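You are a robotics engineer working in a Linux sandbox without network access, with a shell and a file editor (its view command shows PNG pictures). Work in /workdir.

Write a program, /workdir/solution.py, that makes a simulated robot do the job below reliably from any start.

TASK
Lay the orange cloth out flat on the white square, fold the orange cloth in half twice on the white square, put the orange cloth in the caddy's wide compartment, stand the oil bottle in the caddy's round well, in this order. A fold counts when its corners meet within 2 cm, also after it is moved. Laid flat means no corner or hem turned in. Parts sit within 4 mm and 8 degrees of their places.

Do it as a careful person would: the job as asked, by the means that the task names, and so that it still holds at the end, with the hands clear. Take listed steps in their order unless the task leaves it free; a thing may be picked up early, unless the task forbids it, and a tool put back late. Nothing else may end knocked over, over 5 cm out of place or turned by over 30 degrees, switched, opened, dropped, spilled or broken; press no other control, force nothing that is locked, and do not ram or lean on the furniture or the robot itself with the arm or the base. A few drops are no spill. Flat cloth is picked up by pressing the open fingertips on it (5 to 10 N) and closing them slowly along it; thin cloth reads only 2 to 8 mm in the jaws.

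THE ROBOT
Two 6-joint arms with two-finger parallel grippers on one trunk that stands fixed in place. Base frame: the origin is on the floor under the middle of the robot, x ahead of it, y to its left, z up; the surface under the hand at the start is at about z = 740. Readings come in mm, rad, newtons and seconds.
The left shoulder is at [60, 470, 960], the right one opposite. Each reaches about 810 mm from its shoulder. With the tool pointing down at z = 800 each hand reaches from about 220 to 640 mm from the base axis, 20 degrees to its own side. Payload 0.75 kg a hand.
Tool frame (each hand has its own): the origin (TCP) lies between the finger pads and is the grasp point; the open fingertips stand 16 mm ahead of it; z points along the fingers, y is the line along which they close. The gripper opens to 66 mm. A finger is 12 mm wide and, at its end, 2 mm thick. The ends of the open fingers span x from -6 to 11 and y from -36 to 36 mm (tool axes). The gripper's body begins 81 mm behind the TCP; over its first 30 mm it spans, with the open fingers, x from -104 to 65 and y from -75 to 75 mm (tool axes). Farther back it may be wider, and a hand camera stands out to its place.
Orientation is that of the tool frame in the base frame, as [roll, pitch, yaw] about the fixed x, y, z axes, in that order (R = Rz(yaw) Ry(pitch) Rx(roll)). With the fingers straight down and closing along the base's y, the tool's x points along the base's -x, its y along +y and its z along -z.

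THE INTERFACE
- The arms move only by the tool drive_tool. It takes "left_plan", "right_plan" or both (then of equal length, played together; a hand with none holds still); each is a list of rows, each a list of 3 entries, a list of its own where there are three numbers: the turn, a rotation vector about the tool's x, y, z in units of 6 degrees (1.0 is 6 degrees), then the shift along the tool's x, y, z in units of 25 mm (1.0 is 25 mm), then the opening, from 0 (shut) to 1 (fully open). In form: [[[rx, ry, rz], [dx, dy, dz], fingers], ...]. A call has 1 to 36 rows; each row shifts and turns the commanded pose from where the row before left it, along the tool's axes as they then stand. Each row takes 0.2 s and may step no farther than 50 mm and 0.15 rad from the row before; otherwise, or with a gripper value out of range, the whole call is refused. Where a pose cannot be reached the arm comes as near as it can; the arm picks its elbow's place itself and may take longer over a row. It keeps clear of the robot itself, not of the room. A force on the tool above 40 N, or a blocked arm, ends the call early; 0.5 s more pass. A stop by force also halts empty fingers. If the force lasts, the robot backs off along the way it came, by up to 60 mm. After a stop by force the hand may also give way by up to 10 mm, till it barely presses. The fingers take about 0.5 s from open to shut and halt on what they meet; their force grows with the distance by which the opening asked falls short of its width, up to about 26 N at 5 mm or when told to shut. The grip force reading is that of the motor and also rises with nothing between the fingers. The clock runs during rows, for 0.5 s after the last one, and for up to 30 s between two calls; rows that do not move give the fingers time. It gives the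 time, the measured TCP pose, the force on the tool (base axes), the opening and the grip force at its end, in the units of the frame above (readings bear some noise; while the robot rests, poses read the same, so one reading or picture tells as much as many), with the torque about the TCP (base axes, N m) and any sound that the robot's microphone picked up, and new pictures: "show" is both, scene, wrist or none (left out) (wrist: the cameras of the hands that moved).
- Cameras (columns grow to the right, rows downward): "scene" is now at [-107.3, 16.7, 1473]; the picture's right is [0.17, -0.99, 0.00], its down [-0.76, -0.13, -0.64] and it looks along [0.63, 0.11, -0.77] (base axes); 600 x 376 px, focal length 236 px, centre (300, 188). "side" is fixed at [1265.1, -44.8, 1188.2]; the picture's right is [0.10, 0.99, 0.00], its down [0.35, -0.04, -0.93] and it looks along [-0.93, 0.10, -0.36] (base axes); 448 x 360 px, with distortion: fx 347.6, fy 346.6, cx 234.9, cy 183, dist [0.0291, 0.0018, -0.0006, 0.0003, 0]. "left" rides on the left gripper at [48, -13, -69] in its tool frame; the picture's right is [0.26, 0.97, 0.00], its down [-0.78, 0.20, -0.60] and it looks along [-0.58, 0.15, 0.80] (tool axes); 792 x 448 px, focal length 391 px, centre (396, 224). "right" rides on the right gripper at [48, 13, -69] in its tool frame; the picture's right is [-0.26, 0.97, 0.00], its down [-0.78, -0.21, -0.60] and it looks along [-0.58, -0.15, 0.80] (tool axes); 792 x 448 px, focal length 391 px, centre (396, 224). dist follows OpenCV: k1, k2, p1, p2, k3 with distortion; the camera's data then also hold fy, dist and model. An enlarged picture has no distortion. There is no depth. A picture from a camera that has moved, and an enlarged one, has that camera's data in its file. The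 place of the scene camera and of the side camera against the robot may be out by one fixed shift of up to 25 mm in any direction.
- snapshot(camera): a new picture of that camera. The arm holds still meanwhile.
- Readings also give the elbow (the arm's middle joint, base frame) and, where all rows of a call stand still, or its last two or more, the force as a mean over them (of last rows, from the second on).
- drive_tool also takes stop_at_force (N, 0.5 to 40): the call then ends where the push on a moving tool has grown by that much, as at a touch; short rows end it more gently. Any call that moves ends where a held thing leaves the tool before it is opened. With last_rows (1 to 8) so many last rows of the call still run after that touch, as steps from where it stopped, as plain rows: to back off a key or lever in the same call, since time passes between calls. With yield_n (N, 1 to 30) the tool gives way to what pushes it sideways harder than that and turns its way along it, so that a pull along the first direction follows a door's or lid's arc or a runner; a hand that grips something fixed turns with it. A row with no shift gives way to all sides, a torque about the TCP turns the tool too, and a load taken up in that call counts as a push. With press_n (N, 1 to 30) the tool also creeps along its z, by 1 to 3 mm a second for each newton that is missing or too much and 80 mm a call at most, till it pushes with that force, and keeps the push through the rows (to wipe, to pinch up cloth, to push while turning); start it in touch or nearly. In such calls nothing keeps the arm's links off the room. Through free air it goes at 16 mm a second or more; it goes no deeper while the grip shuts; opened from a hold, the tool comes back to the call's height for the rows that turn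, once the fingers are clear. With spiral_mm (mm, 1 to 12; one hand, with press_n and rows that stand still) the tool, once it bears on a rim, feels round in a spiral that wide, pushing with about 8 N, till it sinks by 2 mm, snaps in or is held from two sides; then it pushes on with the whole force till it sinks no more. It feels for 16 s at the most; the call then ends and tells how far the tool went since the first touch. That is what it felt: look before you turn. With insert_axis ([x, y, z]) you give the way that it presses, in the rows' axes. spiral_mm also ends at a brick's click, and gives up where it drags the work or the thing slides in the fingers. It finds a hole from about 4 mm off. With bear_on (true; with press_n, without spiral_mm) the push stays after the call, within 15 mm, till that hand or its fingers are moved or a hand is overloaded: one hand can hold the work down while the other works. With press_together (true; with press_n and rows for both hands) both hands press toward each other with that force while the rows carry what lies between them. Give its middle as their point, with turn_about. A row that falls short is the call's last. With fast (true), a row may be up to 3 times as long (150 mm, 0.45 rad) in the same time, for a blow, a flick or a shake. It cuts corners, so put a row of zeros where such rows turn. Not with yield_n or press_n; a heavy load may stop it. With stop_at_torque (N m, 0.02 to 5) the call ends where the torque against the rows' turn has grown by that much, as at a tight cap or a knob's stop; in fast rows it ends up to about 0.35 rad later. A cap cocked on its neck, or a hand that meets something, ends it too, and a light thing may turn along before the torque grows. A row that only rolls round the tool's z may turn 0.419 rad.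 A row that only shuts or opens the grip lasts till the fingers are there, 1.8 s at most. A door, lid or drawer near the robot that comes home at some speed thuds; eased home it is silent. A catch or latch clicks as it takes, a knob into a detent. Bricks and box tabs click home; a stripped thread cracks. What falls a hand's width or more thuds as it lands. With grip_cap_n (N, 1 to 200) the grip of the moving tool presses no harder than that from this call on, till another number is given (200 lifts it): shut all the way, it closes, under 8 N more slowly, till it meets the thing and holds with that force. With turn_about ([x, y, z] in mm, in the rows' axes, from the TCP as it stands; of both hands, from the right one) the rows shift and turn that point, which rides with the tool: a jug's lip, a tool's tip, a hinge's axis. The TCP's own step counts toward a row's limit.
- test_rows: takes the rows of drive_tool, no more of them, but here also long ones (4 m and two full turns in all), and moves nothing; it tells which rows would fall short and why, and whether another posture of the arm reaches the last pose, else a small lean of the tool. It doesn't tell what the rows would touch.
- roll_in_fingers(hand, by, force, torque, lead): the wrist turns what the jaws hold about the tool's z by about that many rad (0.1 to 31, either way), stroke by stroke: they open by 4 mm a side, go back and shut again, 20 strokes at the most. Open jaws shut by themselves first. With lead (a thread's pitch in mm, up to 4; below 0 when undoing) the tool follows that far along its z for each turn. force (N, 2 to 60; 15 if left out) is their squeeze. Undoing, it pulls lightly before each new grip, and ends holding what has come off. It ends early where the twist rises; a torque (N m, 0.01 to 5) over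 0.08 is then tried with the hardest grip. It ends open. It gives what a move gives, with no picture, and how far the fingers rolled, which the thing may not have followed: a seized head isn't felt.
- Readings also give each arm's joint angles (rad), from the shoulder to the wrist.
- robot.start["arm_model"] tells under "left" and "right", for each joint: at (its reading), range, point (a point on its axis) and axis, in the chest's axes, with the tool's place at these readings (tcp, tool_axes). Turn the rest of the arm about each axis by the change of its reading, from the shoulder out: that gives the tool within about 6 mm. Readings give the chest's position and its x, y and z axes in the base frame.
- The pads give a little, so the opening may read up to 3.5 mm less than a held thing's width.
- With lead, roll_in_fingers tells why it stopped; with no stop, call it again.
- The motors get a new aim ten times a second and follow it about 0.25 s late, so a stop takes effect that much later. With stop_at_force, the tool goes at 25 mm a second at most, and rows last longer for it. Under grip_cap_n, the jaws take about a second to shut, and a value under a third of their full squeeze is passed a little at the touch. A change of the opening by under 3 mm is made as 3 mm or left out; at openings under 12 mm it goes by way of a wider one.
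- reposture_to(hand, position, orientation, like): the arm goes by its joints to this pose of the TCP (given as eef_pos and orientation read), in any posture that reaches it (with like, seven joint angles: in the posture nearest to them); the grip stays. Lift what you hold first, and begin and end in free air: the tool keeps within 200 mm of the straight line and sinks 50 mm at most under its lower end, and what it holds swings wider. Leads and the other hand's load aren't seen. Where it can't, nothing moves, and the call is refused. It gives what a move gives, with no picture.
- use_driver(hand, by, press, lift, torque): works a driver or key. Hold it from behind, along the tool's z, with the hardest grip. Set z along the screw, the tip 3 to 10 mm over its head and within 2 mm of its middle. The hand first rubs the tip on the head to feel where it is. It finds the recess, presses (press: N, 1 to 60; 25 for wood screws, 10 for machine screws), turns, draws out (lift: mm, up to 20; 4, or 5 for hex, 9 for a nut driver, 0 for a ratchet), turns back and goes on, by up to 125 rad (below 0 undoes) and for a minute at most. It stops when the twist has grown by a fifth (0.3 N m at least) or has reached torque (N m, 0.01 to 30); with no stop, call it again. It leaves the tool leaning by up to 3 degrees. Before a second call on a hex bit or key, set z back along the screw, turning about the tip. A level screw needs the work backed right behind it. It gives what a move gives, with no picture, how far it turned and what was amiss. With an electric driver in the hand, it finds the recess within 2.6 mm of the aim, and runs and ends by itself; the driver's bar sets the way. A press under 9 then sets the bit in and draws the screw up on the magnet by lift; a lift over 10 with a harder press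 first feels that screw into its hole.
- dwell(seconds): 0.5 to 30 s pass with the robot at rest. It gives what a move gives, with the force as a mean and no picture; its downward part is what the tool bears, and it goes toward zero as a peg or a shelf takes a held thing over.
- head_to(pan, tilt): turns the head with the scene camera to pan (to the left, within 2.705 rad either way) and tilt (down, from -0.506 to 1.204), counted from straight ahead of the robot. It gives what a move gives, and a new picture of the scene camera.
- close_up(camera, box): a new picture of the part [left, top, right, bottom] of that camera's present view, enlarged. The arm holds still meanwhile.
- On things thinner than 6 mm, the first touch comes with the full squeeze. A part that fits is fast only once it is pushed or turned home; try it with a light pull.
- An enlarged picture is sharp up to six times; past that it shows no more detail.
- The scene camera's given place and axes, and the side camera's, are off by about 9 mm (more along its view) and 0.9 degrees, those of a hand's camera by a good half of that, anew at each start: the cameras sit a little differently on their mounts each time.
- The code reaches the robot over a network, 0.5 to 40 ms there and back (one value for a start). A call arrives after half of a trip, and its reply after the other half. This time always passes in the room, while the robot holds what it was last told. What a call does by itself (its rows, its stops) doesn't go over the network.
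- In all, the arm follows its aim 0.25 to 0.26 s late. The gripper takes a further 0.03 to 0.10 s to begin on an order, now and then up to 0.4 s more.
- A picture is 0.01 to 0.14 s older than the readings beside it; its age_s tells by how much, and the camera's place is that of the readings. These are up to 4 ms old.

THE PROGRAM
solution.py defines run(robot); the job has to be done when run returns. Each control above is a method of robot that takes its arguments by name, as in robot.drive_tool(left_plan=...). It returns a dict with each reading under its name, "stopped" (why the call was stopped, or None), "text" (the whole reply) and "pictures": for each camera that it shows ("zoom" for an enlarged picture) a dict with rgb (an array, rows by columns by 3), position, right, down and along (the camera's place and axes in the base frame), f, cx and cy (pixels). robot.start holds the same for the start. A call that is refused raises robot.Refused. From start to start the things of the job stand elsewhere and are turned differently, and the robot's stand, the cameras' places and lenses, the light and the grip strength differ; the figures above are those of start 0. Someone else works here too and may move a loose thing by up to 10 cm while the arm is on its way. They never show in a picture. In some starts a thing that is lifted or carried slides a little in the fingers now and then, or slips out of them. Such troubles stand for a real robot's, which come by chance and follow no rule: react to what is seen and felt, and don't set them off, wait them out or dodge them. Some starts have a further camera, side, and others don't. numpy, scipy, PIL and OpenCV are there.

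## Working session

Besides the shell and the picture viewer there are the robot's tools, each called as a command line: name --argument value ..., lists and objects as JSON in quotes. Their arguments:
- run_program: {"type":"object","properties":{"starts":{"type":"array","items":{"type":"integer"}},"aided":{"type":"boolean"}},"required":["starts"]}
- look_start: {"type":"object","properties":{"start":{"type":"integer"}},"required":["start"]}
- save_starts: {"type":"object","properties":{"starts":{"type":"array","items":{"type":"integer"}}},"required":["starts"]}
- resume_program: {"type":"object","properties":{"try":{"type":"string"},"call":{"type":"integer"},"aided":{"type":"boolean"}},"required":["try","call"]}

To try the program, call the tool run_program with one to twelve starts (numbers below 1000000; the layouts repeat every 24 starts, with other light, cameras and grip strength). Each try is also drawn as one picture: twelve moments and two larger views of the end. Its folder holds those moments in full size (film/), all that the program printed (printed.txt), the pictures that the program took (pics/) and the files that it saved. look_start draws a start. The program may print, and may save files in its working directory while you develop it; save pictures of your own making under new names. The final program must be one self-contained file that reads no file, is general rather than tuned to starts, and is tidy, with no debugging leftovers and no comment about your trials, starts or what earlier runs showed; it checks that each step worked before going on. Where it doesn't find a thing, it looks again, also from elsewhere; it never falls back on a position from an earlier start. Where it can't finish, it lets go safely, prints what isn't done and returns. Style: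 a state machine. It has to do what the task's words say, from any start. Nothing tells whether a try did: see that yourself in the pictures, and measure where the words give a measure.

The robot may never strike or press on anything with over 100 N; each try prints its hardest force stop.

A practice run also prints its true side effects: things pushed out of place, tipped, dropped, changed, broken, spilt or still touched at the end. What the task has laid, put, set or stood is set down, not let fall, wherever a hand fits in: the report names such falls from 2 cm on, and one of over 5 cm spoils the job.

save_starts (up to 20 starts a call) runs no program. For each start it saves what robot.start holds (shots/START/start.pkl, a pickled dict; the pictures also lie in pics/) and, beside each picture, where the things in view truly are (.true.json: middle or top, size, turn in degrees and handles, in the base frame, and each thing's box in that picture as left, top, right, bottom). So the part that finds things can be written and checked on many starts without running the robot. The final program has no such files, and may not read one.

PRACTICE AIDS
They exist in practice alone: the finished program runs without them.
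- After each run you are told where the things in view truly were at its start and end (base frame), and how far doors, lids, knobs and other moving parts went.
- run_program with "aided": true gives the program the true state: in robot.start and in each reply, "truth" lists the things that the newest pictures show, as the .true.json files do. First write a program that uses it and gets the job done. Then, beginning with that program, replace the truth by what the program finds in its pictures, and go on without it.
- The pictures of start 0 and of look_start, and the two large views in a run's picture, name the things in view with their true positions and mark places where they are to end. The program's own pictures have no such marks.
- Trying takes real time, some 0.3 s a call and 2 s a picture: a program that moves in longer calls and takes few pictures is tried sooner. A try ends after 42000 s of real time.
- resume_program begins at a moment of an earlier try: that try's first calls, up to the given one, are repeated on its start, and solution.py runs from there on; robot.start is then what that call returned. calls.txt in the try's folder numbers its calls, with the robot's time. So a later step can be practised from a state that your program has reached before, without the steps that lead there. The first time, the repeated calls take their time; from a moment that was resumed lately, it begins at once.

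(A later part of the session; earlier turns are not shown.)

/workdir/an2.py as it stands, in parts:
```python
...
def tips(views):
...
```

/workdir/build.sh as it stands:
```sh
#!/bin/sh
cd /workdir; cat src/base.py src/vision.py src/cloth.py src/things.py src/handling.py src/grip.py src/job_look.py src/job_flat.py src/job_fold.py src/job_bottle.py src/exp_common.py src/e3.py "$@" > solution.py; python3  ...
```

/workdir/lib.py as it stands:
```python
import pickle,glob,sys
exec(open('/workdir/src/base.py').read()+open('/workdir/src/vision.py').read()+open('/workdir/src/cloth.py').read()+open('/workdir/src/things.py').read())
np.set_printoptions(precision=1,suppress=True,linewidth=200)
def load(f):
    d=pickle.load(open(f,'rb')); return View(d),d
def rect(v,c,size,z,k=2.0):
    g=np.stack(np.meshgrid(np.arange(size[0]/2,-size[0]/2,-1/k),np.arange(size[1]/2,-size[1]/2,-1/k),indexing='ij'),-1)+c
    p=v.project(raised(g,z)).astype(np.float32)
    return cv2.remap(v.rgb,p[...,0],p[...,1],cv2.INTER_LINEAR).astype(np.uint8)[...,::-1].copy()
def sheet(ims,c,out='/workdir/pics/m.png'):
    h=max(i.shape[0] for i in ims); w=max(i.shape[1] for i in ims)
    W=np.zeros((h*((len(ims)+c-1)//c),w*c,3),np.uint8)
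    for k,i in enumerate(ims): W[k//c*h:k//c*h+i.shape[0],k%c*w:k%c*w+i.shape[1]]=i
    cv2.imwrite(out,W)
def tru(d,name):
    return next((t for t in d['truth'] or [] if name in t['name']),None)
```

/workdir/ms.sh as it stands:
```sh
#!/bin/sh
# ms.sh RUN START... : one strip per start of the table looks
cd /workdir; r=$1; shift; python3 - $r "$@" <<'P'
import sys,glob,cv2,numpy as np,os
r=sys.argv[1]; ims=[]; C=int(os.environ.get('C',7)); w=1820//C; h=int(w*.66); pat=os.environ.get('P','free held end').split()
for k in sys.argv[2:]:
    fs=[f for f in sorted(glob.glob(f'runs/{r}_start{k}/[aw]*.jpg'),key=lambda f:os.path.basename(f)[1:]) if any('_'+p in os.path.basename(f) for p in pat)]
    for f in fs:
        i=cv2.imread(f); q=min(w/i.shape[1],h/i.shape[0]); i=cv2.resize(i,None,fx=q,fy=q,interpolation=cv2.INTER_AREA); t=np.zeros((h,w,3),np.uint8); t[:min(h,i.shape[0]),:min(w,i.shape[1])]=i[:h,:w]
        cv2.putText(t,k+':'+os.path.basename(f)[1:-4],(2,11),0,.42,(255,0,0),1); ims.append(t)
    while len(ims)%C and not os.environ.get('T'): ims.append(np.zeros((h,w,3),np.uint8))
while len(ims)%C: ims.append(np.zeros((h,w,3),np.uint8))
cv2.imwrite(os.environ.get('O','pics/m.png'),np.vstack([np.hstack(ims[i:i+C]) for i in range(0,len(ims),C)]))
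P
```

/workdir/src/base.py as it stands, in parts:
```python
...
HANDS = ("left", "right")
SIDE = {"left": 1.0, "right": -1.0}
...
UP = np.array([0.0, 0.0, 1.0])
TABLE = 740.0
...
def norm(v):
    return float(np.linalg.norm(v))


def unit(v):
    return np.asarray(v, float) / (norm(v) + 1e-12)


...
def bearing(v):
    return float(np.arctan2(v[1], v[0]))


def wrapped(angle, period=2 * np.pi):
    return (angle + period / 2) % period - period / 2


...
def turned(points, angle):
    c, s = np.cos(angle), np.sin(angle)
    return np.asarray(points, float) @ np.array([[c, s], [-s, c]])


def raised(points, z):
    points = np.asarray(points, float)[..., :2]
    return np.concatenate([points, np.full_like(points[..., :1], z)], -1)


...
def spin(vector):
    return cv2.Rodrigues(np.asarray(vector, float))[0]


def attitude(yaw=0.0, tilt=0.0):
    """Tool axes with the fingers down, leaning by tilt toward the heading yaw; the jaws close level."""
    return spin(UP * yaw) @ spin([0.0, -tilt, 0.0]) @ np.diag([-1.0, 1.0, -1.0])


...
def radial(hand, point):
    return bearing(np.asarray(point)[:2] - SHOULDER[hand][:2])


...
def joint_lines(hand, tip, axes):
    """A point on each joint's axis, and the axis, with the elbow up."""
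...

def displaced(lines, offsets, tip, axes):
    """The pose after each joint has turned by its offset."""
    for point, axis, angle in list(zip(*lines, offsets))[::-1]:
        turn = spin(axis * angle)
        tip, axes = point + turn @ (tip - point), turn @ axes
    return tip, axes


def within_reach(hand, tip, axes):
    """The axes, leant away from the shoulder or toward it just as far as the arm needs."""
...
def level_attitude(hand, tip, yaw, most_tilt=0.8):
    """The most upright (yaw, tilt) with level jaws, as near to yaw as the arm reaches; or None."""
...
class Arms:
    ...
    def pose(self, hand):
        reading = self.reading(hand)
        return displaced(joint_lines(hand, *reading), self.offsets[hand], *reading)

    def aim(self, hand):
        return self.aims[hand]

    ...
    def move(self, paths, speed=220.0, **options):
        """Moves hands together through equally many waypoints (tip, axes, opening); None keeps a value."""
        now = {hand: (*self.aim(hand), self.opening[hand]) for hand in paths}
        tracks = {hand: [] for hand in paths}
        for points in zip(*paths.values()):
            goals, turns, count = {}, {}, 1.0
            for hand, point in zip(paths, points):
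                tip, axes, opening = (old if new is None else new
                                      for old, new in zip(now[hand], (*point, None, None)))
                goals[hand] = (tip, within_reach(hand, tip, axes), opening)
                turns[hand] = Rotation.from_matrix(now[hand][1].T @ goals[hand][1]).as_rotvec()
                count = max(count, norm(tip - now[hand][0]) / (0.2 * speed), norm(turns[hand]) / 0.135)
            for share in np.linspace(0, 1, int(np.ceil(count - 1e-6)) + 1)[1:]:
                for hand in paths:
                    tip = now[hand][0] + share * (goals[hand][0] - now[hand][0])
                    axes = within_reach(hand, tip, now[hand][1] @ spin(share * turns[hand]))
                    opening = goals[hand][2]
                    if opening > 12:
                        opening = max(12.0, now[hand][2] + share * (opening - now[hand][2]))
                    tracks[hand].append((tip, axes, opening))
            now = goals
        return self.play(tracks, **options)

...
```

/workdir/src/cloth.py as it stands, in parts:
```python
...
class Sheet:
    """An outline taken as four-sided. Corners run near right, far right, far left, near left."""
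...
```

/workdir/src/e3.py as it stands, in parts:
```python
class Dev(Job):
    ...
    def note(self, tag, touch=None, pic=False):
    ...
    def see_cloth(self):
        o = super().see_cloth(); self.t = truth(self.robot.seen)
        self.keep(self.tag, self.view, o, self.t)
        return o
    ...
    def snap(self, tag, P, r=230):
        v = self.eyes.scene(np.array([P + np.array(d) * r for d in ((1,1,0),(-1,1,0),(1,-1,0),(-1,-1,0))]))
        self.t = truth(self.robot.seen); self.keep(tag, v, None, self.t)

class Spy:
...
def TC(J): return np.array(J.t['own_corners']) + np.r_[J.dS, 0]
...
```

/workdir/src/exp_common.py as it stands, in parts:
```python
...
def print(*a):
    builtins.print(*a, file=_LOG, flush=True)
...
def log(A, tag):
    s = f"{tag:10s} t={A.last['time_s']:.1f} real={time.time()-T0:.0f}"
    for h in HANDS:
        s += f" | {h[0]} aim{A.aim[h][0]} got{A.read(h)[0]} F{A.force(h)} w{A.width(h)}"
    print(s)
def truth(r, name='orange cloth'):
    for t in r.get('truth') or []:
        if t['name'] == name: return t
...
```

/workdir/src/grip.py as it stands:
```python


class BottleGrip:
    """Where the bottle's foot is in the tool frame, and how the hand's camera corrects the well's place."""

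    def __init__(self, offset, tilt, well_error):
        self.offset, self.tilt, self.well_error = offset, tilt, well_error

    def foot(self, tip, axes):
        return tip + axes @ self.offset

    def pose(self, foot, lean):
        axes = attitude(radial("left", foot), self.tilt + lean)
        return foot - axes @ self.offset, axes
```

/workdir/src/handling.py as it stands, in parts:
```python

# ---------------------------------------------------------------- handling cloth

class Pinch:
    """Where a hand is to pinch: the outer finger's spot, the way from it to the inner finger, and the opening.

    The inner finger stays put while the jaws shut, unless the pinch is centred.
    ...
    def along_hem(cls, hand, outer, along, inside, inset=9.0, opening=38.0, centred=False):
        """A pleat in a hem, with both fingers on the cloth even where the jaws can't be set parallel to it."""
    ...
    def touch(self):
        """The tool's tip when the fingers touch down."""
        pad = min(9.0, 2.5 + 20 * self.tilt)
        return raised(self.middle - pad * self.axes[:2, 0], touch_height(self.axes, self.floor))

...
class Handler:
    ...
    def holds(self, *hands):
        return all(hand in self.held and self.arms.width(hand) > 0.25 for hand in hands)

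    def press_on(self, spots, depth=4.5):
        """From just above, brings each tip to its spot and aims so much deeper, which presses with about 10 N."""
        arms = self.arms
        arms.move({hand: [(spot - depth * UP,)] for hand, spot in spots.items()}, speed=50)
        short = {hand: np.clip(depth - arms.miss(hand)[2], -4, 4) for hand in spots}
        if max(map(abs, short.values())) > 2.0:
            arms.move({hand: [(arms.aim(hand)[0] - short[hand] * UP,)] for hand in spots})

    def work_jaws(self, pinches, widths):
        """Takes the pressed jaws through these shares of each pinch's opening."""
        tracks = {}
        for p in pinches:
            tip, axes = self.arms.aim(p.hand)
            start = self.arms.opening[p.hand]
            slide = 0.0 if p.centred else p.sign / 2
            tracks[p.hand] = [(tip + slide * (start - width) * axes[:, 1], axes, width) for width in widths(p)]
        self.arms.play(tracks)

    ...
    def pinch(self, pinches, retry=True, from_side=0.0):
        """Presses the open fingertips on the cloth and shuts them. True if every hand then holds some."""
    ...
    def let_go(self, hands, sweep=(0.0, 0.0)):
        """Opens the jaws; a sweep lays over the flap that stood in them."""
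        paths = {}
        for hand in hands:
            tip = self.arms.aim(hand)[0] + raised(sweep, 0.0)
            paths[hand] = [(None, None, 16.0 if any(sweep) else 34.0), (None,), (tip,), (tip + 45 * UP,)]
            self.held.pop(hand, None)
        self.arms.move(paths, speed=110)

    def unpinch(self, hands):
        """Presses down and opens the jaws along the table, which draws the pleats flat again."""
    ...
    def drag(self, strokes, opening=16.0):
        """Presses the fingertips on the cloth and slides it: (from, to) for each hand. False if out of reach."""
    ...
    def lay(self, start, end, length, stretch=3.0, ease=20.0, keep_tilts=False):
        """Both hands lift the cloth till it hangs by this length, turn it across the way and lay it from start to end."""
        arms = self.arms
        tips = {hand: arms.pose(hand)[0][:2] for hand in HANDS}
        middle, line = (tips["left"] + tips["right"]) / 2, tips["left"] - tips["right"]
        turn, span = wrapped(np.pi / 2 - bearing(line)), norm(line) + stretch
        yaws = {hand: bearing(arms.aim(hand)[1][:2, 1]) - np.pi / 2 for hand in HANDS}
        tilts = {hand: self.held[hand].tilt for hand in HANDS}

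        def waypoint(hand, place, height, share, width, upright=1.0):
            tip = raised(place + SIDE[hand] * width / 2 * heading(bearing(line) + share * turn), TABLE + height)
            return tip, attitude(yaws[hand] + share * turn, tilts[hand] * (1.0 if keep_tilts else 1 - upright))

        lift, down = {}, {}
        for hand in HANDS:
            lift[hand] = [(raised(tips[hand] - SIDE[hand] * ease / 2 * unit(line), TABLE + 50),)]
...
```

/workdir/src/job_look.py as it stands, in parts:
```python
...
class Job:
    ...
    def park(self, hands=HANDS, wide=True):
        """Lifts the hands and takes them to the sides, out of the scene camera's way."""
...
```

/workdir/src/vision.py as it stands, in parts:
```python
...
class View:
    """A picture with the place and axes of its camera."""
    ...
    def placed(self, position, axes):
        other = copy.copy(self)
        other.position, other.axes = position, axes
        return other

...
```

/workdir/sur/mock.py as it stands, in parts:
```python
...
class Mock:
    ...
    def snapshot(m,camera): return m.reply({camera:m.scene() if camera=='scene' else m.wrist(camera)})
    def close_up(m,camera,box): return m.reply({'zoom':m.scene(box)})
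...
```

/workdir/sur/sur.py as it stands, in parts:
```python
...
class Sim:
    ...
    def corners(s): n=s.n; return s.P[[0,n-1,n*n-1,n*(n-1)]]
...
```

```bash
cd /workdir; sed -n 110,231p src/vision.py; grep -n "STATE\|def restore" -r src/*.py old/*.py | cut -c1-160; python3 - <<'E'
import pickle
d=pickle.load(open('shots/2/start.pkl','rb'))
for h in ('left','right'):
    m=d['arm_model'][h]; print(h, m if h=='left' else '')
E
```

```text
    half, contrasts = SQUARE / 2 / step, []
    for size, outward in (((4, 56), (1, 0)), ((56, 4), (0, 1)), ((56, 4), (0, -1))):
        band = ndimage.uniform_filter(blue, size, mode="nearest")
        inner, outer = (ndimage.shift(band, -np.multiply(outward, half + d), order=0, mode="nearest") for d in (-3, 3))
        contrasts.append(np.minimum(inner - outer, 0.8))
    score = np.min(contrasts, 0) + 0.2 * np.mean(contrasts, 0)
    best = np.unravel_index(np.argmax(score), score.shape)
    return grid[best] if np.min(contrasts, 0)[best] > 0.06 else None


def finger_corners(views):
    """The pixels of the open fingertips' top corners, from what stays dark in all of a hand's pictures."""
    grey = np.max([view.rgb.mean(2) for view in views], 0)
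    rows, columns = np.indices(grey.shape)
    corners = []
    for expected in views[0].project(FINGER_CORNERS):
        window = np.hypot(columns - expected[0], rows - expected[1]) < 85
        dark = window & (grey < 0.45 * np.percentile(grey[window], 80))
        labels, count = ndimage.label(cv2.morphologyEx(dark.astype(np.uint8), cv2.MORPH_OPEN, np.ones((3, 3))))
        if not count:
            return None
        pixels = np.argwhere(labels == 1 + np.argmax(np.bincount(labels.ravel())[1:]))[:, ::-1]
        height = pixels @ unit((0.5 * np.sign(views[0].centre[0] - expected[0]), -1))
        corners.append(pixels[height > height.max() - 1.5].mean(0))
        if norm(corners[-1] - expected) > 75:
            return None
    return np.array(corners)


def robust_fit(misfit, spread, start=None, scales=(20.0, 3.0, 0.7)):
    """Least squares that shrugs off stray points; spread is how far each unknown is expected to stray."""
    x = np.zeros(len(spread)) if start is None else start
    for scale in scales:
        def residuals(x):
            off = misfit(x)
            return np.concatenate([np.sign(off) * scale * np.sqrt(np.log1p((off / scale) ** 2)), x / spread])
        x = optimize.least_squares(residuals, x, x_scale=spread, method="lm", max_nfev=25 * len(x), ftol=1e-4).x
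    return x


class Eyes:
    """Takes pictures and gives them the true places of their cameras."""

    CAMERA_SPREAD = np.array([12.0, 12.0, 16.0, 0.015, 0.015, 0.015])
    ARM_SPREAD = np.array([0.02, 0.008, 0.008, 0.06, 0.03, 0.05, 5.0, 5.0, 5.0, 0.01, 0.01, 0.01])

    def __init__(self, robot, arms):
        self.robot, self.arms = robot, arms
        self.whole = None
        self.mount = {hand: np.zeros(6) for hand in HANDS}

    def turn_head(self, pan, tilt):
        self.arms.last = self.robot.head_to(pan=pan, tilt=tilt)
        self.whole = View(self.arms.last["pictures"]["scene"])

    def scene(self, points):
        """A close-up of the scene camera that takes in these points."""
        pixels = self.whole.project(points)
        low = np.clip(np.floor(pixels.min(0)), 0, self.whole.size - 20)
        high = np.clip(np.ceil(pixels.max(0)), low + 20, self.whole.size)
        reply = self.robot.close_up(camera="scene", box=[int(v) for v in (*low, *high)])
        return View(reply["pictures"]["zoom"]).placed(self.whole.position, self.whole.axes)

    def raw_wrist(self, hand):
        """The hand's picture of the last call, with the camera's place in the tool frame and the read pose."""
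        view = View(self.arms.last["pictures"][hand])
        tip, axes = self.arms.reading(hand)
        local = view.placed(axes.T @ (view.position - tip), axes.T @ view.axes)
        return local, (tip, axes), joint_lines(hand, tip, axes)

    @staticmethod
    def mounted(local, mount):
        return local.placed(local.position + mount[:3], spin(mount[3:]) @ local.axes)

    def true_wrist(self, shot, errors):
        local, pose, lines = shot
        local = self.mounted(local, errors[6:])
        tip, axes = displaced(lines, errors[:6], *pose)
        return local.placed(tip + axes @ local.position, axes @ local.axes)

    def wrist(self, hand):
        return self.true_wrist(self.raw_wrist(hand), np.concatenate([self.arms.offsets[hand], self.mount[hand]]))

    def calibrate(self, middle, scene, shots):
        """Fits the square's place, the joints' offsets and the cameras' mounts to the square's rim.

        Gives the square's middle and yaw, or None if the pictures don't agree.
        """
        fingers = {hand: finger_corners([shot[0] for shot in shots[hand]]) for hand in HANDS}
        spread = np.concatenate([[100.0, 100.0, 0.1], self.CAMERA_SPREAD, self.ARM_SPREAD, self.ARM_SPREAD])

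        def unpack(x):
            errors = dict(zip(HANDS, (x[9:21], x[21:33])))
            views = [scene.placed(scene.position + x[3:6], spin(x[6:9]) @ scene.axes)]
            views += [self.true_wrist(shot, errors[hand]) for hand in HANDS for shot in shots[hand]]
            return middle + x[:2], x[2], errors, views

        def misfit(x):
            centre, yaw, errors, views = unpack(x)
            parts = [rim_misfit(view, rim, centre, yaw) * (2.0 if view is views[0] else 0.4)
                     for view, rim in zip(views, rims)]
            for hand in HANDS:
                if fingers[hand] is not None:
                    seen = self.mounted(shots[hand][0][0], errors[hand][6:]).project(FINGER_CORNERS)
                    parts.append(np.repeat((seen - fingers[hand]).ravel() * 0.15, 16))
            return np.concatenate(parts)

        x = np.zeros(len(spread))
        for slack, scales in ((90.0, (20.0, 3.0)), (25.0, (3.0, 0.7))):
            centre, _, _, views = unpack(x)
            rims = [square_rim(view, centre, slack) for view in views]
            x = robust_fit(misfit, spread, x, scales)
        centre, yaw, errors, views = unpack(x)
        fits = [len(rim) > 40 and np.median(np.abs(rim_misfit(view, rim, centre, yaw))) < 2.0
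                for view, rim in zip(views, rims)]
        good = [sum(fits[1:1 + len(shots["left"])]), sum(fits[1 + len(shots["left"]):])]
        if not fits[0] or min(good) < 3:
            return None
        self.whole = self.whole.placed(views[0].position, views[0].axes)
        for hand in HANDS:
            self.arms.offsets[hand], self.mount[hand] = errors[hand][:6], errors[hand][6:]
        return centre, yaw
src/e3.py:56:    print('STATE', dict(square=S.tolist(), yaw=float(J.square_yaw), dS=J.dS.tolist(), offsets={h: A.offsets[h].round(5).tolist() for h in HANDS}, m
src/r3.py:39:    print('STATE', dict(square=S.tolist(), yaw=float(J.square_yaw), dS=J.dS.tolist(), offsets={h: A.offsets[h].round(5).tolist() for h in HANDS}, m
left {'at': [0.89972, 0.25098, 0.0, 1.27968, 0.00227, 1.62787, 0.89535], 'range': [[-3.05433, 3.05433], [-1.81514, 1.22173], [0.0, 0.0], [0.03491, 3.10669], [-3.05433, 3.05433], [-1.8326, 2.19911], [-3.05433, 3.05433]], 'point': [[60.0, 470.0, -48.0], [60.0, 470.0, 0.0], [60.0, 470.0, 0.0], [142.2, 366.5, 275.8], [266.5, 210.0, 283.8], [328.6, 131.7, 287.8], [327.3, 133.0, 183.1]], 'axis': [[0.0, 0.0, -1.0], [0.7831, 0.6219, 0.0], [0.0, 0.0, 0.0], [0.7831, 0.6219, 0.0], [-0.6214, 0.7825, -0.0401], [0.7832, 0.6218, -0.0023], [0.0123, -0.0118, 0.9999]], 'slides': [False, False, False, False, False, False, False], 'tcp': [326.2, 134.1, 88.1], 'tool_axes': [[-0.9999, 0.0036, 0.0116], [0.0037, 0.9999, 0.0117], [-0.0115, 0.0118, -0.9999]]}
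right 
```

```bash
cd /workdir; cat >> src/e3.py <<'E'

def restore(robot, st):
    J = Dev(Spy(robot)); A = J.arms
    J.square, J.square_yaw, J.dS = np.array(st['square']), st['yaw'], np.array(st['dS'])
    for h in HANDS:
        A.offsets[h] = np.array(st['offsets'][h]); J.eyes.mount[h] = np.array(st['mount'][h]); A.aims[h] = A.pose(h)
    J.eyes.whole = View(robot.snapshot(camera='scene')['pictures']['scene']).placed(np.array(st['pos']), np.array(st['axes']))
    J.var = 0
    return J
def wpic(J, tag, hands=HANDS):
    J.n += 1
    for h in hands:
        r = J.robot.r.close_up(camera=h, box=[196, 100, 596, 400])
        cv2.imwrite(f'w{J.n:02d}_{tag}_{h[0]}.jpg', r['pictures']['zoom']['rgb'][..., ::-1])
    t = truth(r); print('PIC', J.n, tag, t and np.array(t['own_corners']).astype(int).tolist(), t and (t['lies_open'], t['top_z']))
    if t: J.t = t
E
cat > mk.sh <<'E'
#!/bin/sh
# mk.sh RUN_FOLDER src/rN.py : builds a resume program with that run's calibration
cd /workdir; echo "ST = $(grep -m1 STATE runs/$1/log.txt | cut -c7-)" > /tmp/st.py; shift; ./build.sh /tmp/st.py "$@"
E
chmod +x mk.sh
cat > src/r11.py <<'E'
def stance(h, p, line):
    return attitude(*level_attitude(h, raised(p, TABLE), bearing(line) + np.pi / 2))
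def peek(J, tag, spots):
    A = J.arms
    A.move({h: [(A.aim(h)[0] + 20 * UP,), (raised(p, TABLE + 45), attitude(*level_attitude(h, raised(p, TABLE), radial(h, p))), 66.)] for h, p in spots.items()})
    wpic(J, tag, list(spots))
def wipe(J, specs, depth=3.0):
    A = J.arms; P = []
    for h, (pin, out) in specs.items():
        p = Pinch(h, pin + 13 * out, -out, 13.); P.append(p); print('wipe', h, p.stance, p.askew)
    A.move({p.hand: [(p.touch() + 40 * UP, p.axes, 13.), (p.touch() + 12 * UP,)] for p in P})
    J.handler.press_on({p.hand: p.touch() for p in P}, depth); J.note('wdown')
    J.handler.work_jaws(P, lambda p: np.linspace(13, 66, 7)[1:]); J.note('wiped')
    A.move({p.hand: [(A.aim(p.hand)[0] + 30 * UP,)] for p in P})
def run(robot):
    J = restore(robot, ST); A = J.arms; H = J.handler; J.tag = 'x'
    o = J.see_cloth(); C = TC(J)[:, :2]; d = lambda k: unit(C[k] - C[(k + 2) % 4])
    peek(J, 'far0', {'left': C[3], 'right': C[0]})
    peek(J, 'near0', {'left': C[2], 'right': C[1]})
    P = [Pinch.along_hem('left', C[2] + 22 * unit(C[1] - C[2]), unit(C[1] - C[2]), -d(2), 9., 36.), Pinch('right', C[1] + 2 * d(1), -d(1), 30.)]
    print(H.pinch(P)); wpic(J, 'shut')
    rest = {h: A.aim(h)[0] for h in HANDS}
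    A.move({h: [(rest[h] + [45, 0, 120],)] for h in HANDS}); A.rest(HANDS, 5); wpic(J, 'up'); J.snap('up', raised((C[1] + C[2]) / 2, 800), 190)
    A.move({h: [(rest[h] + [-5, 0, 10],)] for h in HANDS}, speed=120)
    H.unpinch(['left']); H.let_go(['right'], sweep=18 * d(1))
    wpic(J, 'rel'); C = TC(J)[:, :2]
    peek(J, 'near1', {'left': C[2], 'right': C[1]})
    wipe(J, {'left': (C[2] - 48 * d(2), d(2)), 'right': (C[1] - 45 * d(1), d(1))})
    peek(J, 'near2', {'left': C[2], 'right': C[1]}); C = TC(J)[:, :2]
    wipe(J, {'left': (C[3] - 45 * d(3), d(3))})
    peek(J, 'far1', {'left': C[3]}); C = TC(J)[:, :2]
    J.park(wide=False); J.see_cloth()
    print('END', A.last['time_s'])
E
./mk.sh 015_start2 src/r11.py
```

```text
(no output)
```

resume_program --try "015_start2" --call 72 --aided true

```text
start 2: the program ran to its end; ended at 162 s after 47 calls; force stops 0; side effects: none; picture: runs/016_start2/film.png
truly, at the start (base frame, mm): orange cloth middle [557.0, -337.0, 762.0], its own corners [[597.0, -345.0, 741.0], [550.0, -238.0, 741.0], [620.0, -320.0, 768.0], [531.0, -443.0, 741.0]], 19% lying open; white square top [550.0, 60.0, 740.0], turned -90.0 degrees; caddy's wide compartment top [525.0, 390.0, 746.0], turned -90.0 degrees; brown oil bottle middle [515.0, 556.0, 797.0], turned -88.0 degrees
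truly, at the end (base frame, mm): orange cloth middle [522.0, 86.0, 742.0], its own corners [[672.0, -70.0, 741.0], [378.0, -70.0, 741.0], [378.0, 209.0, 741.0], [649.0, 243.0, 744.0]], 96% lying open; white square top [550.0, 60.0, 740.0], turned -90.0 degrees; caddy's wide compartment top [525.0, 390.0, 746.0], turned -90.0 degrees; brown oil bottle middle [515.0, 556.0, 797.0], turned -88.0 degrees; wooden care caddy middle [550.0, 390.0, 760.0], turned -90.0 degrees
```

```bash
cd /workdir; cut -c1-230 runs/016_start2/log.txt; P="far near shut up rel x" C=5 ./ms.sh 016 2
```

```text
LOOK x area 0.98 [[681, -117, 741], [389, -112, 743], [379, 180, 742], [647, 193, 741]] 0.95 {'top_z': 756.0}
PIC 2 far0 [[681, -117, 741], [389, -112, 743], [379, 180, 742], [647, 193, 741]] (0.95, 756.0)
PIC 3 near0 [[681, -117, 741], [389, -112, 743], [379, 180, 742], [647, 193, 741]] (0.95, 756.0)
down     t=127.8 real=868 | l at[385.9 141.7 740.8] lag[-1.9 -0.2  4.8] F[-5.5  6.2 14.8] w36.2 off[-1.9 -0.2  0.3] | r at[ 394.7 -101.4  740.1] lag[-0.5  0.8  4.1] F[-7.6 -7.7 10.9] w29.4 off[-0.5  0.8 -0.4]
shut     t=129.8 real=885 | l at[393.7 125.2 740.8] lag[5.3 1.2 4.8] F[-5.4  8.4 10.5] w1.9 off[  5.9 -16.7   0.3] | r at[405.4 -89.3 740.7] lag[0.5 1.4 4.7] F[-8.  -9.7  6.9] w2.6 off[10.2 12.9  0.2]
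True
PIC 4 shut [[681, -117, 741], [407, -92, 743], [386, 145, 750], [647, 193, 741]] (0.91, 755.0)
PIC 5 up [[682, -116, 741], [448, -95, 848], [428, 128, 833], [647, 193, 741]] (0.8, 871.0)
LOOK up None [[682, -116, 741], [448, -95, 848], [428, 128, 833], [647, 193, 741]] 0.8 {'top_z': 871.0}
updown   t=135.0 real=928 | l at[383.9 124.7 741.6] lag[0.4 0.8 4.6] F[-3.   3.8 11.2] w1.6 | r at[399.5 -90.9 747.9] lag[-0.4 -0.2  1.9] F[1.7 0.  4.5] w2.6
PIC 7 rel [[681, -116, 741], [397, -108, 741], [383, 156, 741], [642, 193, 741]] (0.94, 756.0)
PIC 8 near1 [[681, -116, 741], [397, -108, 741], [383, 156, 741], [642, 193, 741]] (0.94, 756.0)
wipe left (np.float64(-2.3106120511349957), np.float64(0.0)) 2.220446049250313e-16
wipe right (np.float64(-0.6831914452901949), np.float64(0.0)) 2.220446049250313e-16
wdown    t=146.9 real=980 | l at[409.2 127.2 740.6] lag[ 1.3 -0.4  3.1] F[-6.3  6.  10. ] w12.8 | r at[418.  -78.8 740.7] lag[-1.2 -0.5  3.2] F[-3.5 -4.2  4.2] w13.1
wiped    t=148.6 real=996 | l at[389.4 141.2 741.3] lag[ 1.  -4.4  3.8] F[ 7.3 -8.  -0.6] w65.6 | r at[401.4 -96.  740. ] lag[-1.1  2.8  2.5] F[ 9.7 10.7 -3.3] w65.9
PIC 9 near2 [[651, -97, 741], [359, -101, 741], [349, 178, 741], [613, 210, 741]] (0.95, 755.0)
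wipe left (np.float64(-0.6848533940812119), np.float64(0.12)) 1.1102230246251565e-16
wdown    t=155.5 real=1021 | l at[588.4 181.  742.3] lag[-0.   2.4  3.8] F[-10.    6.6   5.2] w12.5 | r at[ 392.5 -106.4  785.9] lag[-0.4  0.1  0.9] F[ 8.1 10.7 -3. ] w65.9
wiped    t=157.2 real=1033 | l at[604.9 195.7 742.4] lag[-0.2 -3.4  3.8] F[-18.4   8.2   4.3] w65.6 | r at[ 392.5 -106.4  786.3] lag[-0.4  0.1  1.3] F[ 7.2  8.3 -3.8] w65.9
PIC 10 far1 [[672, -70, 741], [378, -70, 741], [378, 209, 741], [649, 243, 744]] (0.96, 753.0)
LOOK x area 0.99 [[672, -70, 741], [378, -70, 741], [378, 209, 741], [649, 243, 744]] 0.96 {'top_z': 753.0}
END 161.4
```

View /workdir/pics/m.png

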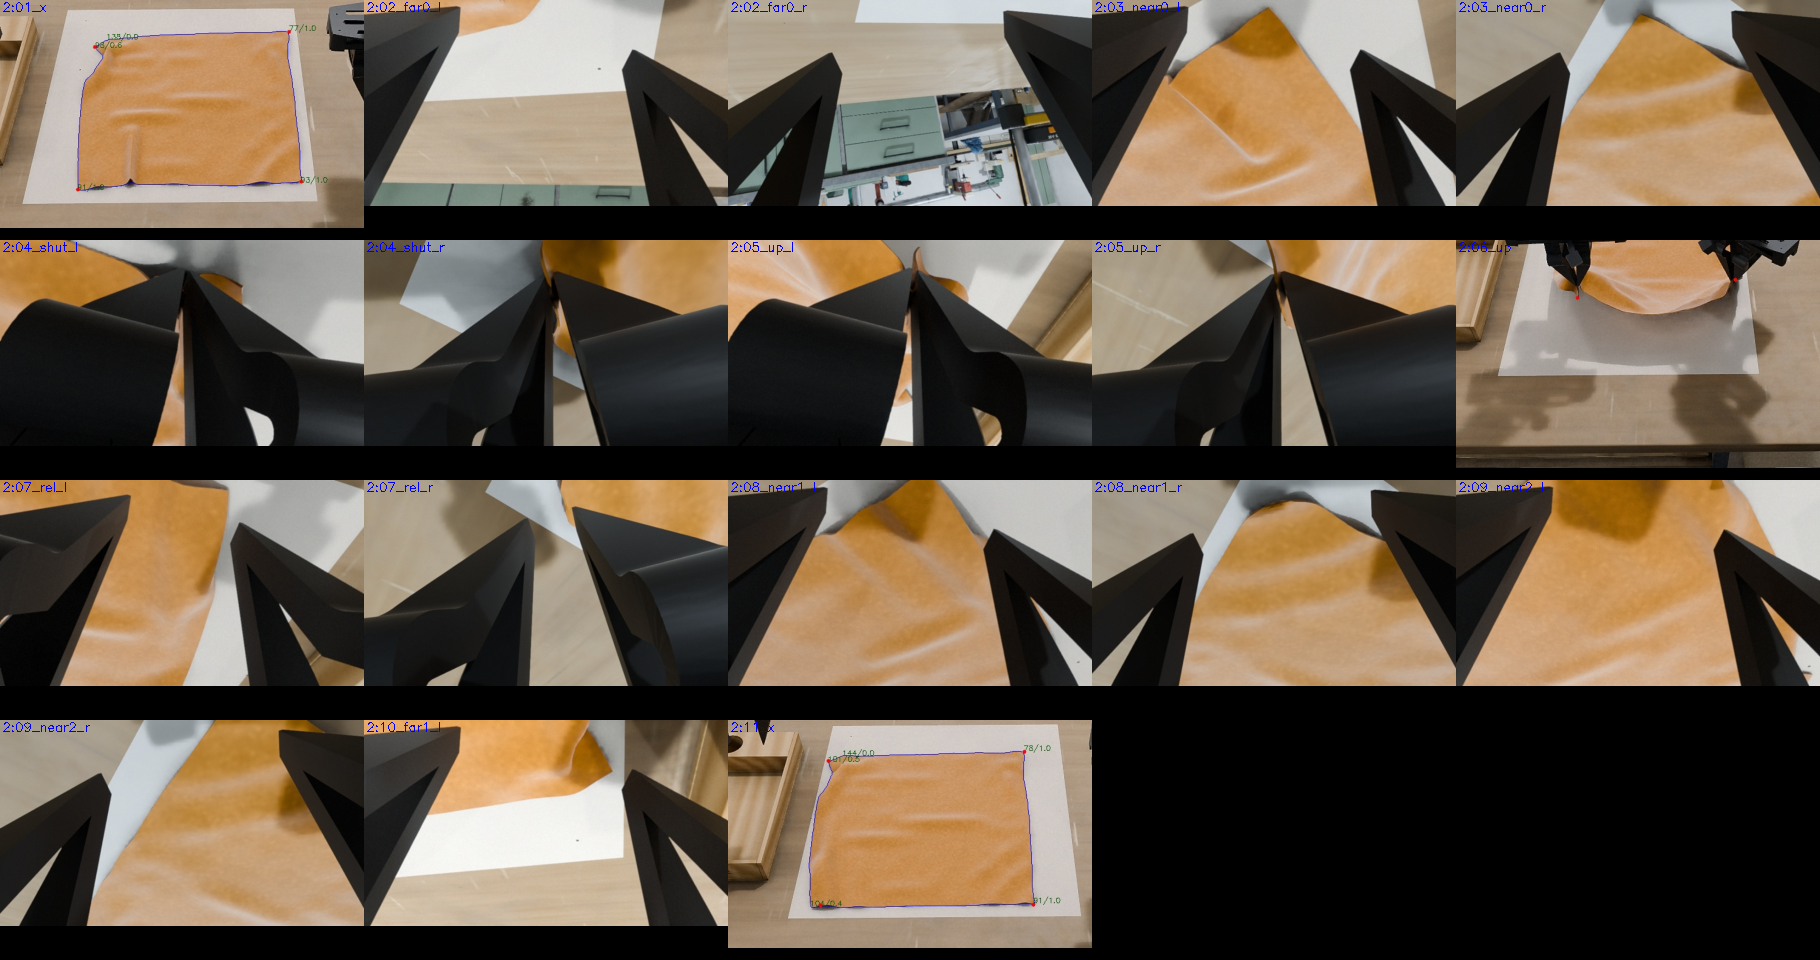

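```bash
cd /workdir; python3 - <<'E'
from lib import *
R='runs/016_start2/'
ims=[cv2.imread(R+f) for f in ('w10_far1_l.jpg','w08_near1_l.jpg','w08_near1_r.jpg')]
for f in ('v01_x.pkl','v11_x.pkl'):
    v,d=load(R+f); ims.append(rect(v,np.array(d['truth']['own_corners'])[:,:2].mean(0)+d['dS'],(370,370),742,1.6))
v,d=load(R+'v11_x.pkl'); ims.append(rect(v,np.array(d['truth']['own_corners'])[3,:2]+d['dS']-[20,20],(120,120),742,4.9))
sheet(ims,3)
E
```

```text
(no output)
```

View /workdir/pics/m.png

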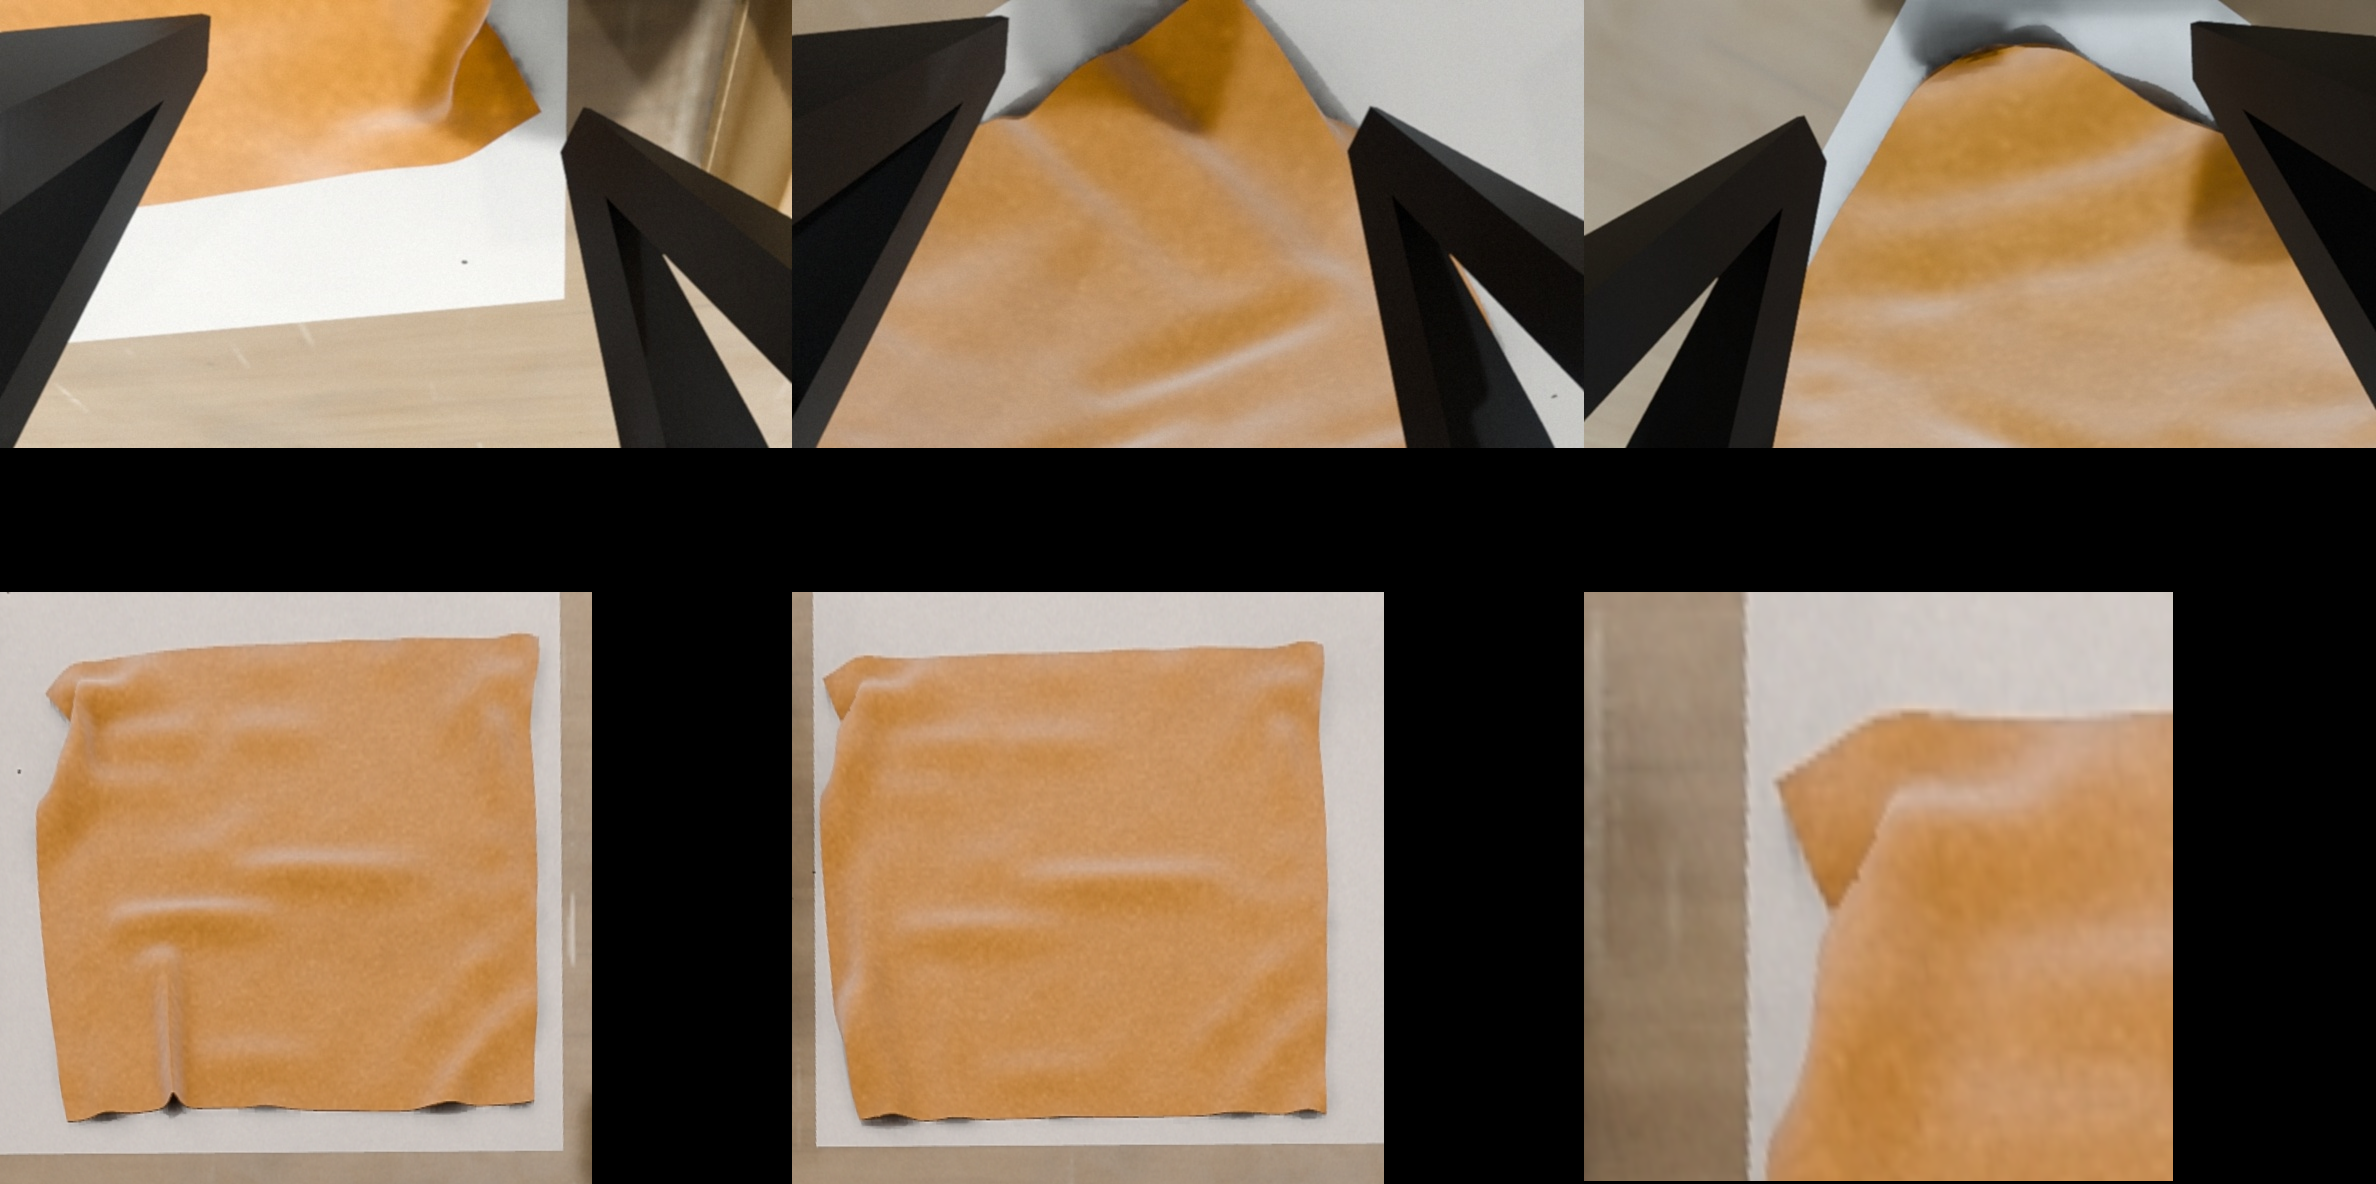

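```bash
cd /workdir
python3 - <<'E'
import re
p='src/base.py'; s=open(p).read()
s=s.replace('''def displaced(lines''','''def wrist_roll(hand, tip, axes):
    """The angle of the last joint, which can't pass half a turn."""
    bend = joint_lines(hand, tip, axes)[1][4]
    return float(np.arctan2(np.cross(axes[:, 1], bend) @ axes[:, 2], bend @ axes[:, 1]))


def swing_and_twist(hand, before, after):
    """The swing of the tool's z and the twist about it from one pose to another, the way round that the wrist can go."""
    normal = np.cross(before[1][:, 2], after[1][:, 2])
    swing = unit(normal) * np.arctan2(norm(normal), before[1][:, 2] @ after[1][:, 2])
    swung = spin(swing) @ before[1]
    twist = bearing(swung.T @ after[1][:, 0])
    roll = wrist_roll(hand, *before)
    roll += wrapped(wrist_roll(hand, after[0], swung) - roll) - twist
    return swing, twist + 2 * np.pi * np.round(roll / (2 * np.pi))


def displaced(lines''')
s=s.replace('''                turns[hand] = Rotation.from_matrix(now[hand][1].T @ goals[hand][1]).as_rotvec()
                count = max(count, norm(tip - now[hand][0]) / (0.2 * speed), norm(turns[hand]) / 0.135)''','''                turns[hand] = swing_and_twist(hand, now[hand][:2], goals[hand][:2])
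                count = max(count, norm(tip - now[hand][0]) / (0.2 * speed), norm(np.append(*turns[hand])) / 0.135)''')
s=s.replace('''                    axes = within_reach(hand, tip, now[hand][1] @ spin(share * turns[hand]))''','''                    swing, twist = turns[hand]
                    axes = within_reach(hand, tip, spin(share * swing) @ now[hand][1] @ spin(share * twist * UP))''')
open(p,'w').write(s)
p='src/handling.py'; s=open(p).read()
s=s.replace('''            tracks[p.hand] = [(tip + slide * (start - width) * axes[:, 1], axes, width) for width in widths(p)]''','''            tracks[p.hand] = [(tip + slide * (start - width) * axes[:, 1] - CREEP * row, axes, width)
                              for row, width in enumerate(widths(p), 1)]''')
s=s.replace('''# ---------------------------------------------------------------- handling cloth
''','''# ---------------------------------------------------------------- handling cloth

CREEP = 0.06 * UP  # a row that doesn't move at all would wait for the fingers

''')
s=s.replace('''        yaws = {hand: bearing(arms.aim(hand)[1][:2, 1]) - np.pi / 2 for hand in HANDS}
''','''        yaws = {hand: radial(hand, tips[hand]) + wrist_roll(hand, *arms.aim(hand)) for hand in HANDS}
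''')
s=s.replace('''        yaws = {hand: radial(hand, tips[hand]) + wrist_roll(hand, *arms.aim(hand)) for hand in HANDS}
''','''        yaws = {hand: radial(hand, tips[hand]) + wrapped(bearing(arms.aim(hand)[1][:2, 1]) - np.pi / 2 - radial(hand, tips[hand]))
                for hand in HANDS}
''')
s=s.replace('''            return tip, attitude(yaws[hand] + share * turn, tilts''','''            yaw = np.clip(yaws[hand] + share * turn, radial(hand, tip) - 2.6, radial(hand, tip) + 2.6)
            return tip, attitude(yaw, tilts''')
s=s.replace('''            paths[hand] = [(None, None, 16.0 if any(sweep) else 34.0), (None,), (tip,), (tip + 45 * UP,)]''','''            now = self.arms.aim(hand)[0]
            paths[hand] = [(now + CREEP, None, 16.0 if any(sweep) else 44.0), (now + 2 * CREEP,), (now + 3 * CREEP,),
                           (tip + 4 * CREEP,), (tip + 45 * UP,)]''')
s=s.replace("self.arms.width(hand) > 0.25 for","self.arms.width(hand) > 1.2 for")
open(p,'w').write(s)
E
python3 - <<'E'
from lib import *
for h in HANDS:
    t=np.array([320,150*SIDE[h],900.])
    for a,b in ((-3.2*SIDE[h],0),(0,1),(1.5,-1.5),(-2.5,1.5)):
        print(h,a,b,round(wrist_roll(h,t,attitude(a)),2),round(wrist_roll(h,t,attitude(b,.3)),2),swing_and_twist(h,(t,attitude(a)),(t,attitude(b,.3))))
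E
cat > src/r12.py <<'E'
def corner(h, kind, c, other, mid):
    along = unit(other - c); n = turned(along, np.pi / 2); n *= np.sign(n @ (mid - c)); d = unit(along + n)
    if kind == 'tip': return Pinch(h, c - 2 * d, d, 30.)
    if kind == 'hem': return Pinch.along_hem(h, c - 2 * along, along, n, 7., 32.)
    if kind == 'norm': return Pinch.along_hem(h, c - 2 * n, n, along, 7., 32.)
def look(J, tag):
    J.park(wide=False); J.tag = tag; o = J.see_cloth(); C = TC(J); print('   true sides', np.linalg.norm(C - np.roll(C, -1, 0), axis=1)); return Sheet(o)
def run(robot):
    J = restore(robot, ST); A = J.arms; H = J.handler; H.hang = lambda: None
    s = look(J, 's0')
    for kind, far, away in (('tip', 0, 0), ('hem', 1, 1), ('norm', 0, 0), ('tip', 1, 0)):
        l, r = [s.tips[k].place for k in ((2, 1) if far else (3, 0))]
        P = [corner('left', kind, l, r, s.middle), corner('right', kind, r, l, s.middle)]
        print('##', kind, far, away, [(p.stance, p.askew) for p in P], H.pinch(P))
        span = norm(A.pose('left')[0] - A.pose('right')[0])
        start, end = (np.array([270, 35.]), np.array([660, 35.])) if away else (np.array([690, 35.]), np.array([300, 35.]))
        H.lay(start, end, 290., stretch=5.); H.let_go(HANDS)
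        s = look(J, kind + '_laid')
        g = -1 if away else 1; ks = (3, 0) if away else (2, 1)
        H.drag({h: (s.corners[k] - [g * 25, SIDE[h] * 20], np.array([s.corners[list(ks), 0].mean() + g * 10, s.corners[list(ks), 1].mean() + SIDE[h] * 134])) for h, k in zip(HANDS, ks)})
        s = look(J, kind + '_tugged')
    print('END', A.last['time_s'])
E
./mk.sh 015_start2 src/r12.py
```

```text
left -3.2 0 -2.31 1.19 (array([ 0. , -0.3,  0. ]), np.float64(-3.1999999999999997))
left 0 1 0.89 2.12 (array([ 0.3, -0.2,  0. ]), np.float64(-1.0))
left 1.5 -1.5 2.39 -0.86 (array([-0.3, -0. , -0. ]), np.float64(3.0))
left -2.5 1.5 -1.61 2.52 (array([ 0.3, -0. ,  0. ]), np.float64(-3.9999999999999996))
right 3.2 0 2.31 -1.19 (array([ 0. , -0.3,  0. ]), np.float64(3.1999999999999997))
right 0 1 -0.89 0.17 (array([ 0.3, -0.2,  0. ]), np.float64(-1.0))
right 1.5 -1.5 0.61 -2.52 (array([-0.3, -0. , -0. ]), np.float64(3.0))
right -2.5 1.5 2.89 0.86 (array([ 0.3, -0. ,  0. ]), np.float64(2.2831853071795867))
```

resume_program --try "015_start2" --call 72 --aided true

```text
start 2: the program ran to its end; ended at 228 s after 69 calls; force stops 0; side effects: none; picture: runs/017_start2/film.png
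truly, at the start (base frame, mm): orange cloth middle [557.0, -337.0, 762.0], its own corners [[597.0, -345.0, 741.0], [550.0, -238.0, 741.0], [620.0, -320.0, 768.0], [531.0, -443.0, 741.0]], 19% lying open; white square top [550.0, 60.0, 740.0], turned -90.0 degrees; caddy's wide compartment top [525.0, 390.0, 746.0], turned -90.0 degrees; brown oil bottle middle [515.0, 556.0, 797.0], turned -88.0 degrees
truly, at the end (base frame, mm): orange cloth middle [444.0, 44.0, 742.0], its own corners [[302.0, -104.0, 755.0], [583.0, -104.0, 751.0], [594.0, 195.0, 741.0], [313.0, 192.0, 752.0]], 98% lying open; white square top [550.0, 60.0, 740.0], turned -90.0 degrees; caddy's wide compartment top [525.0, 390.0, 746.0], turned -90.0 degrees; brown oil bottle middle [515.0, 556.0, 797.0], turned -88.0 degrees; wooden care caddy middle [550.0, 390.0, 760.0], turned -90.0 degrees
```

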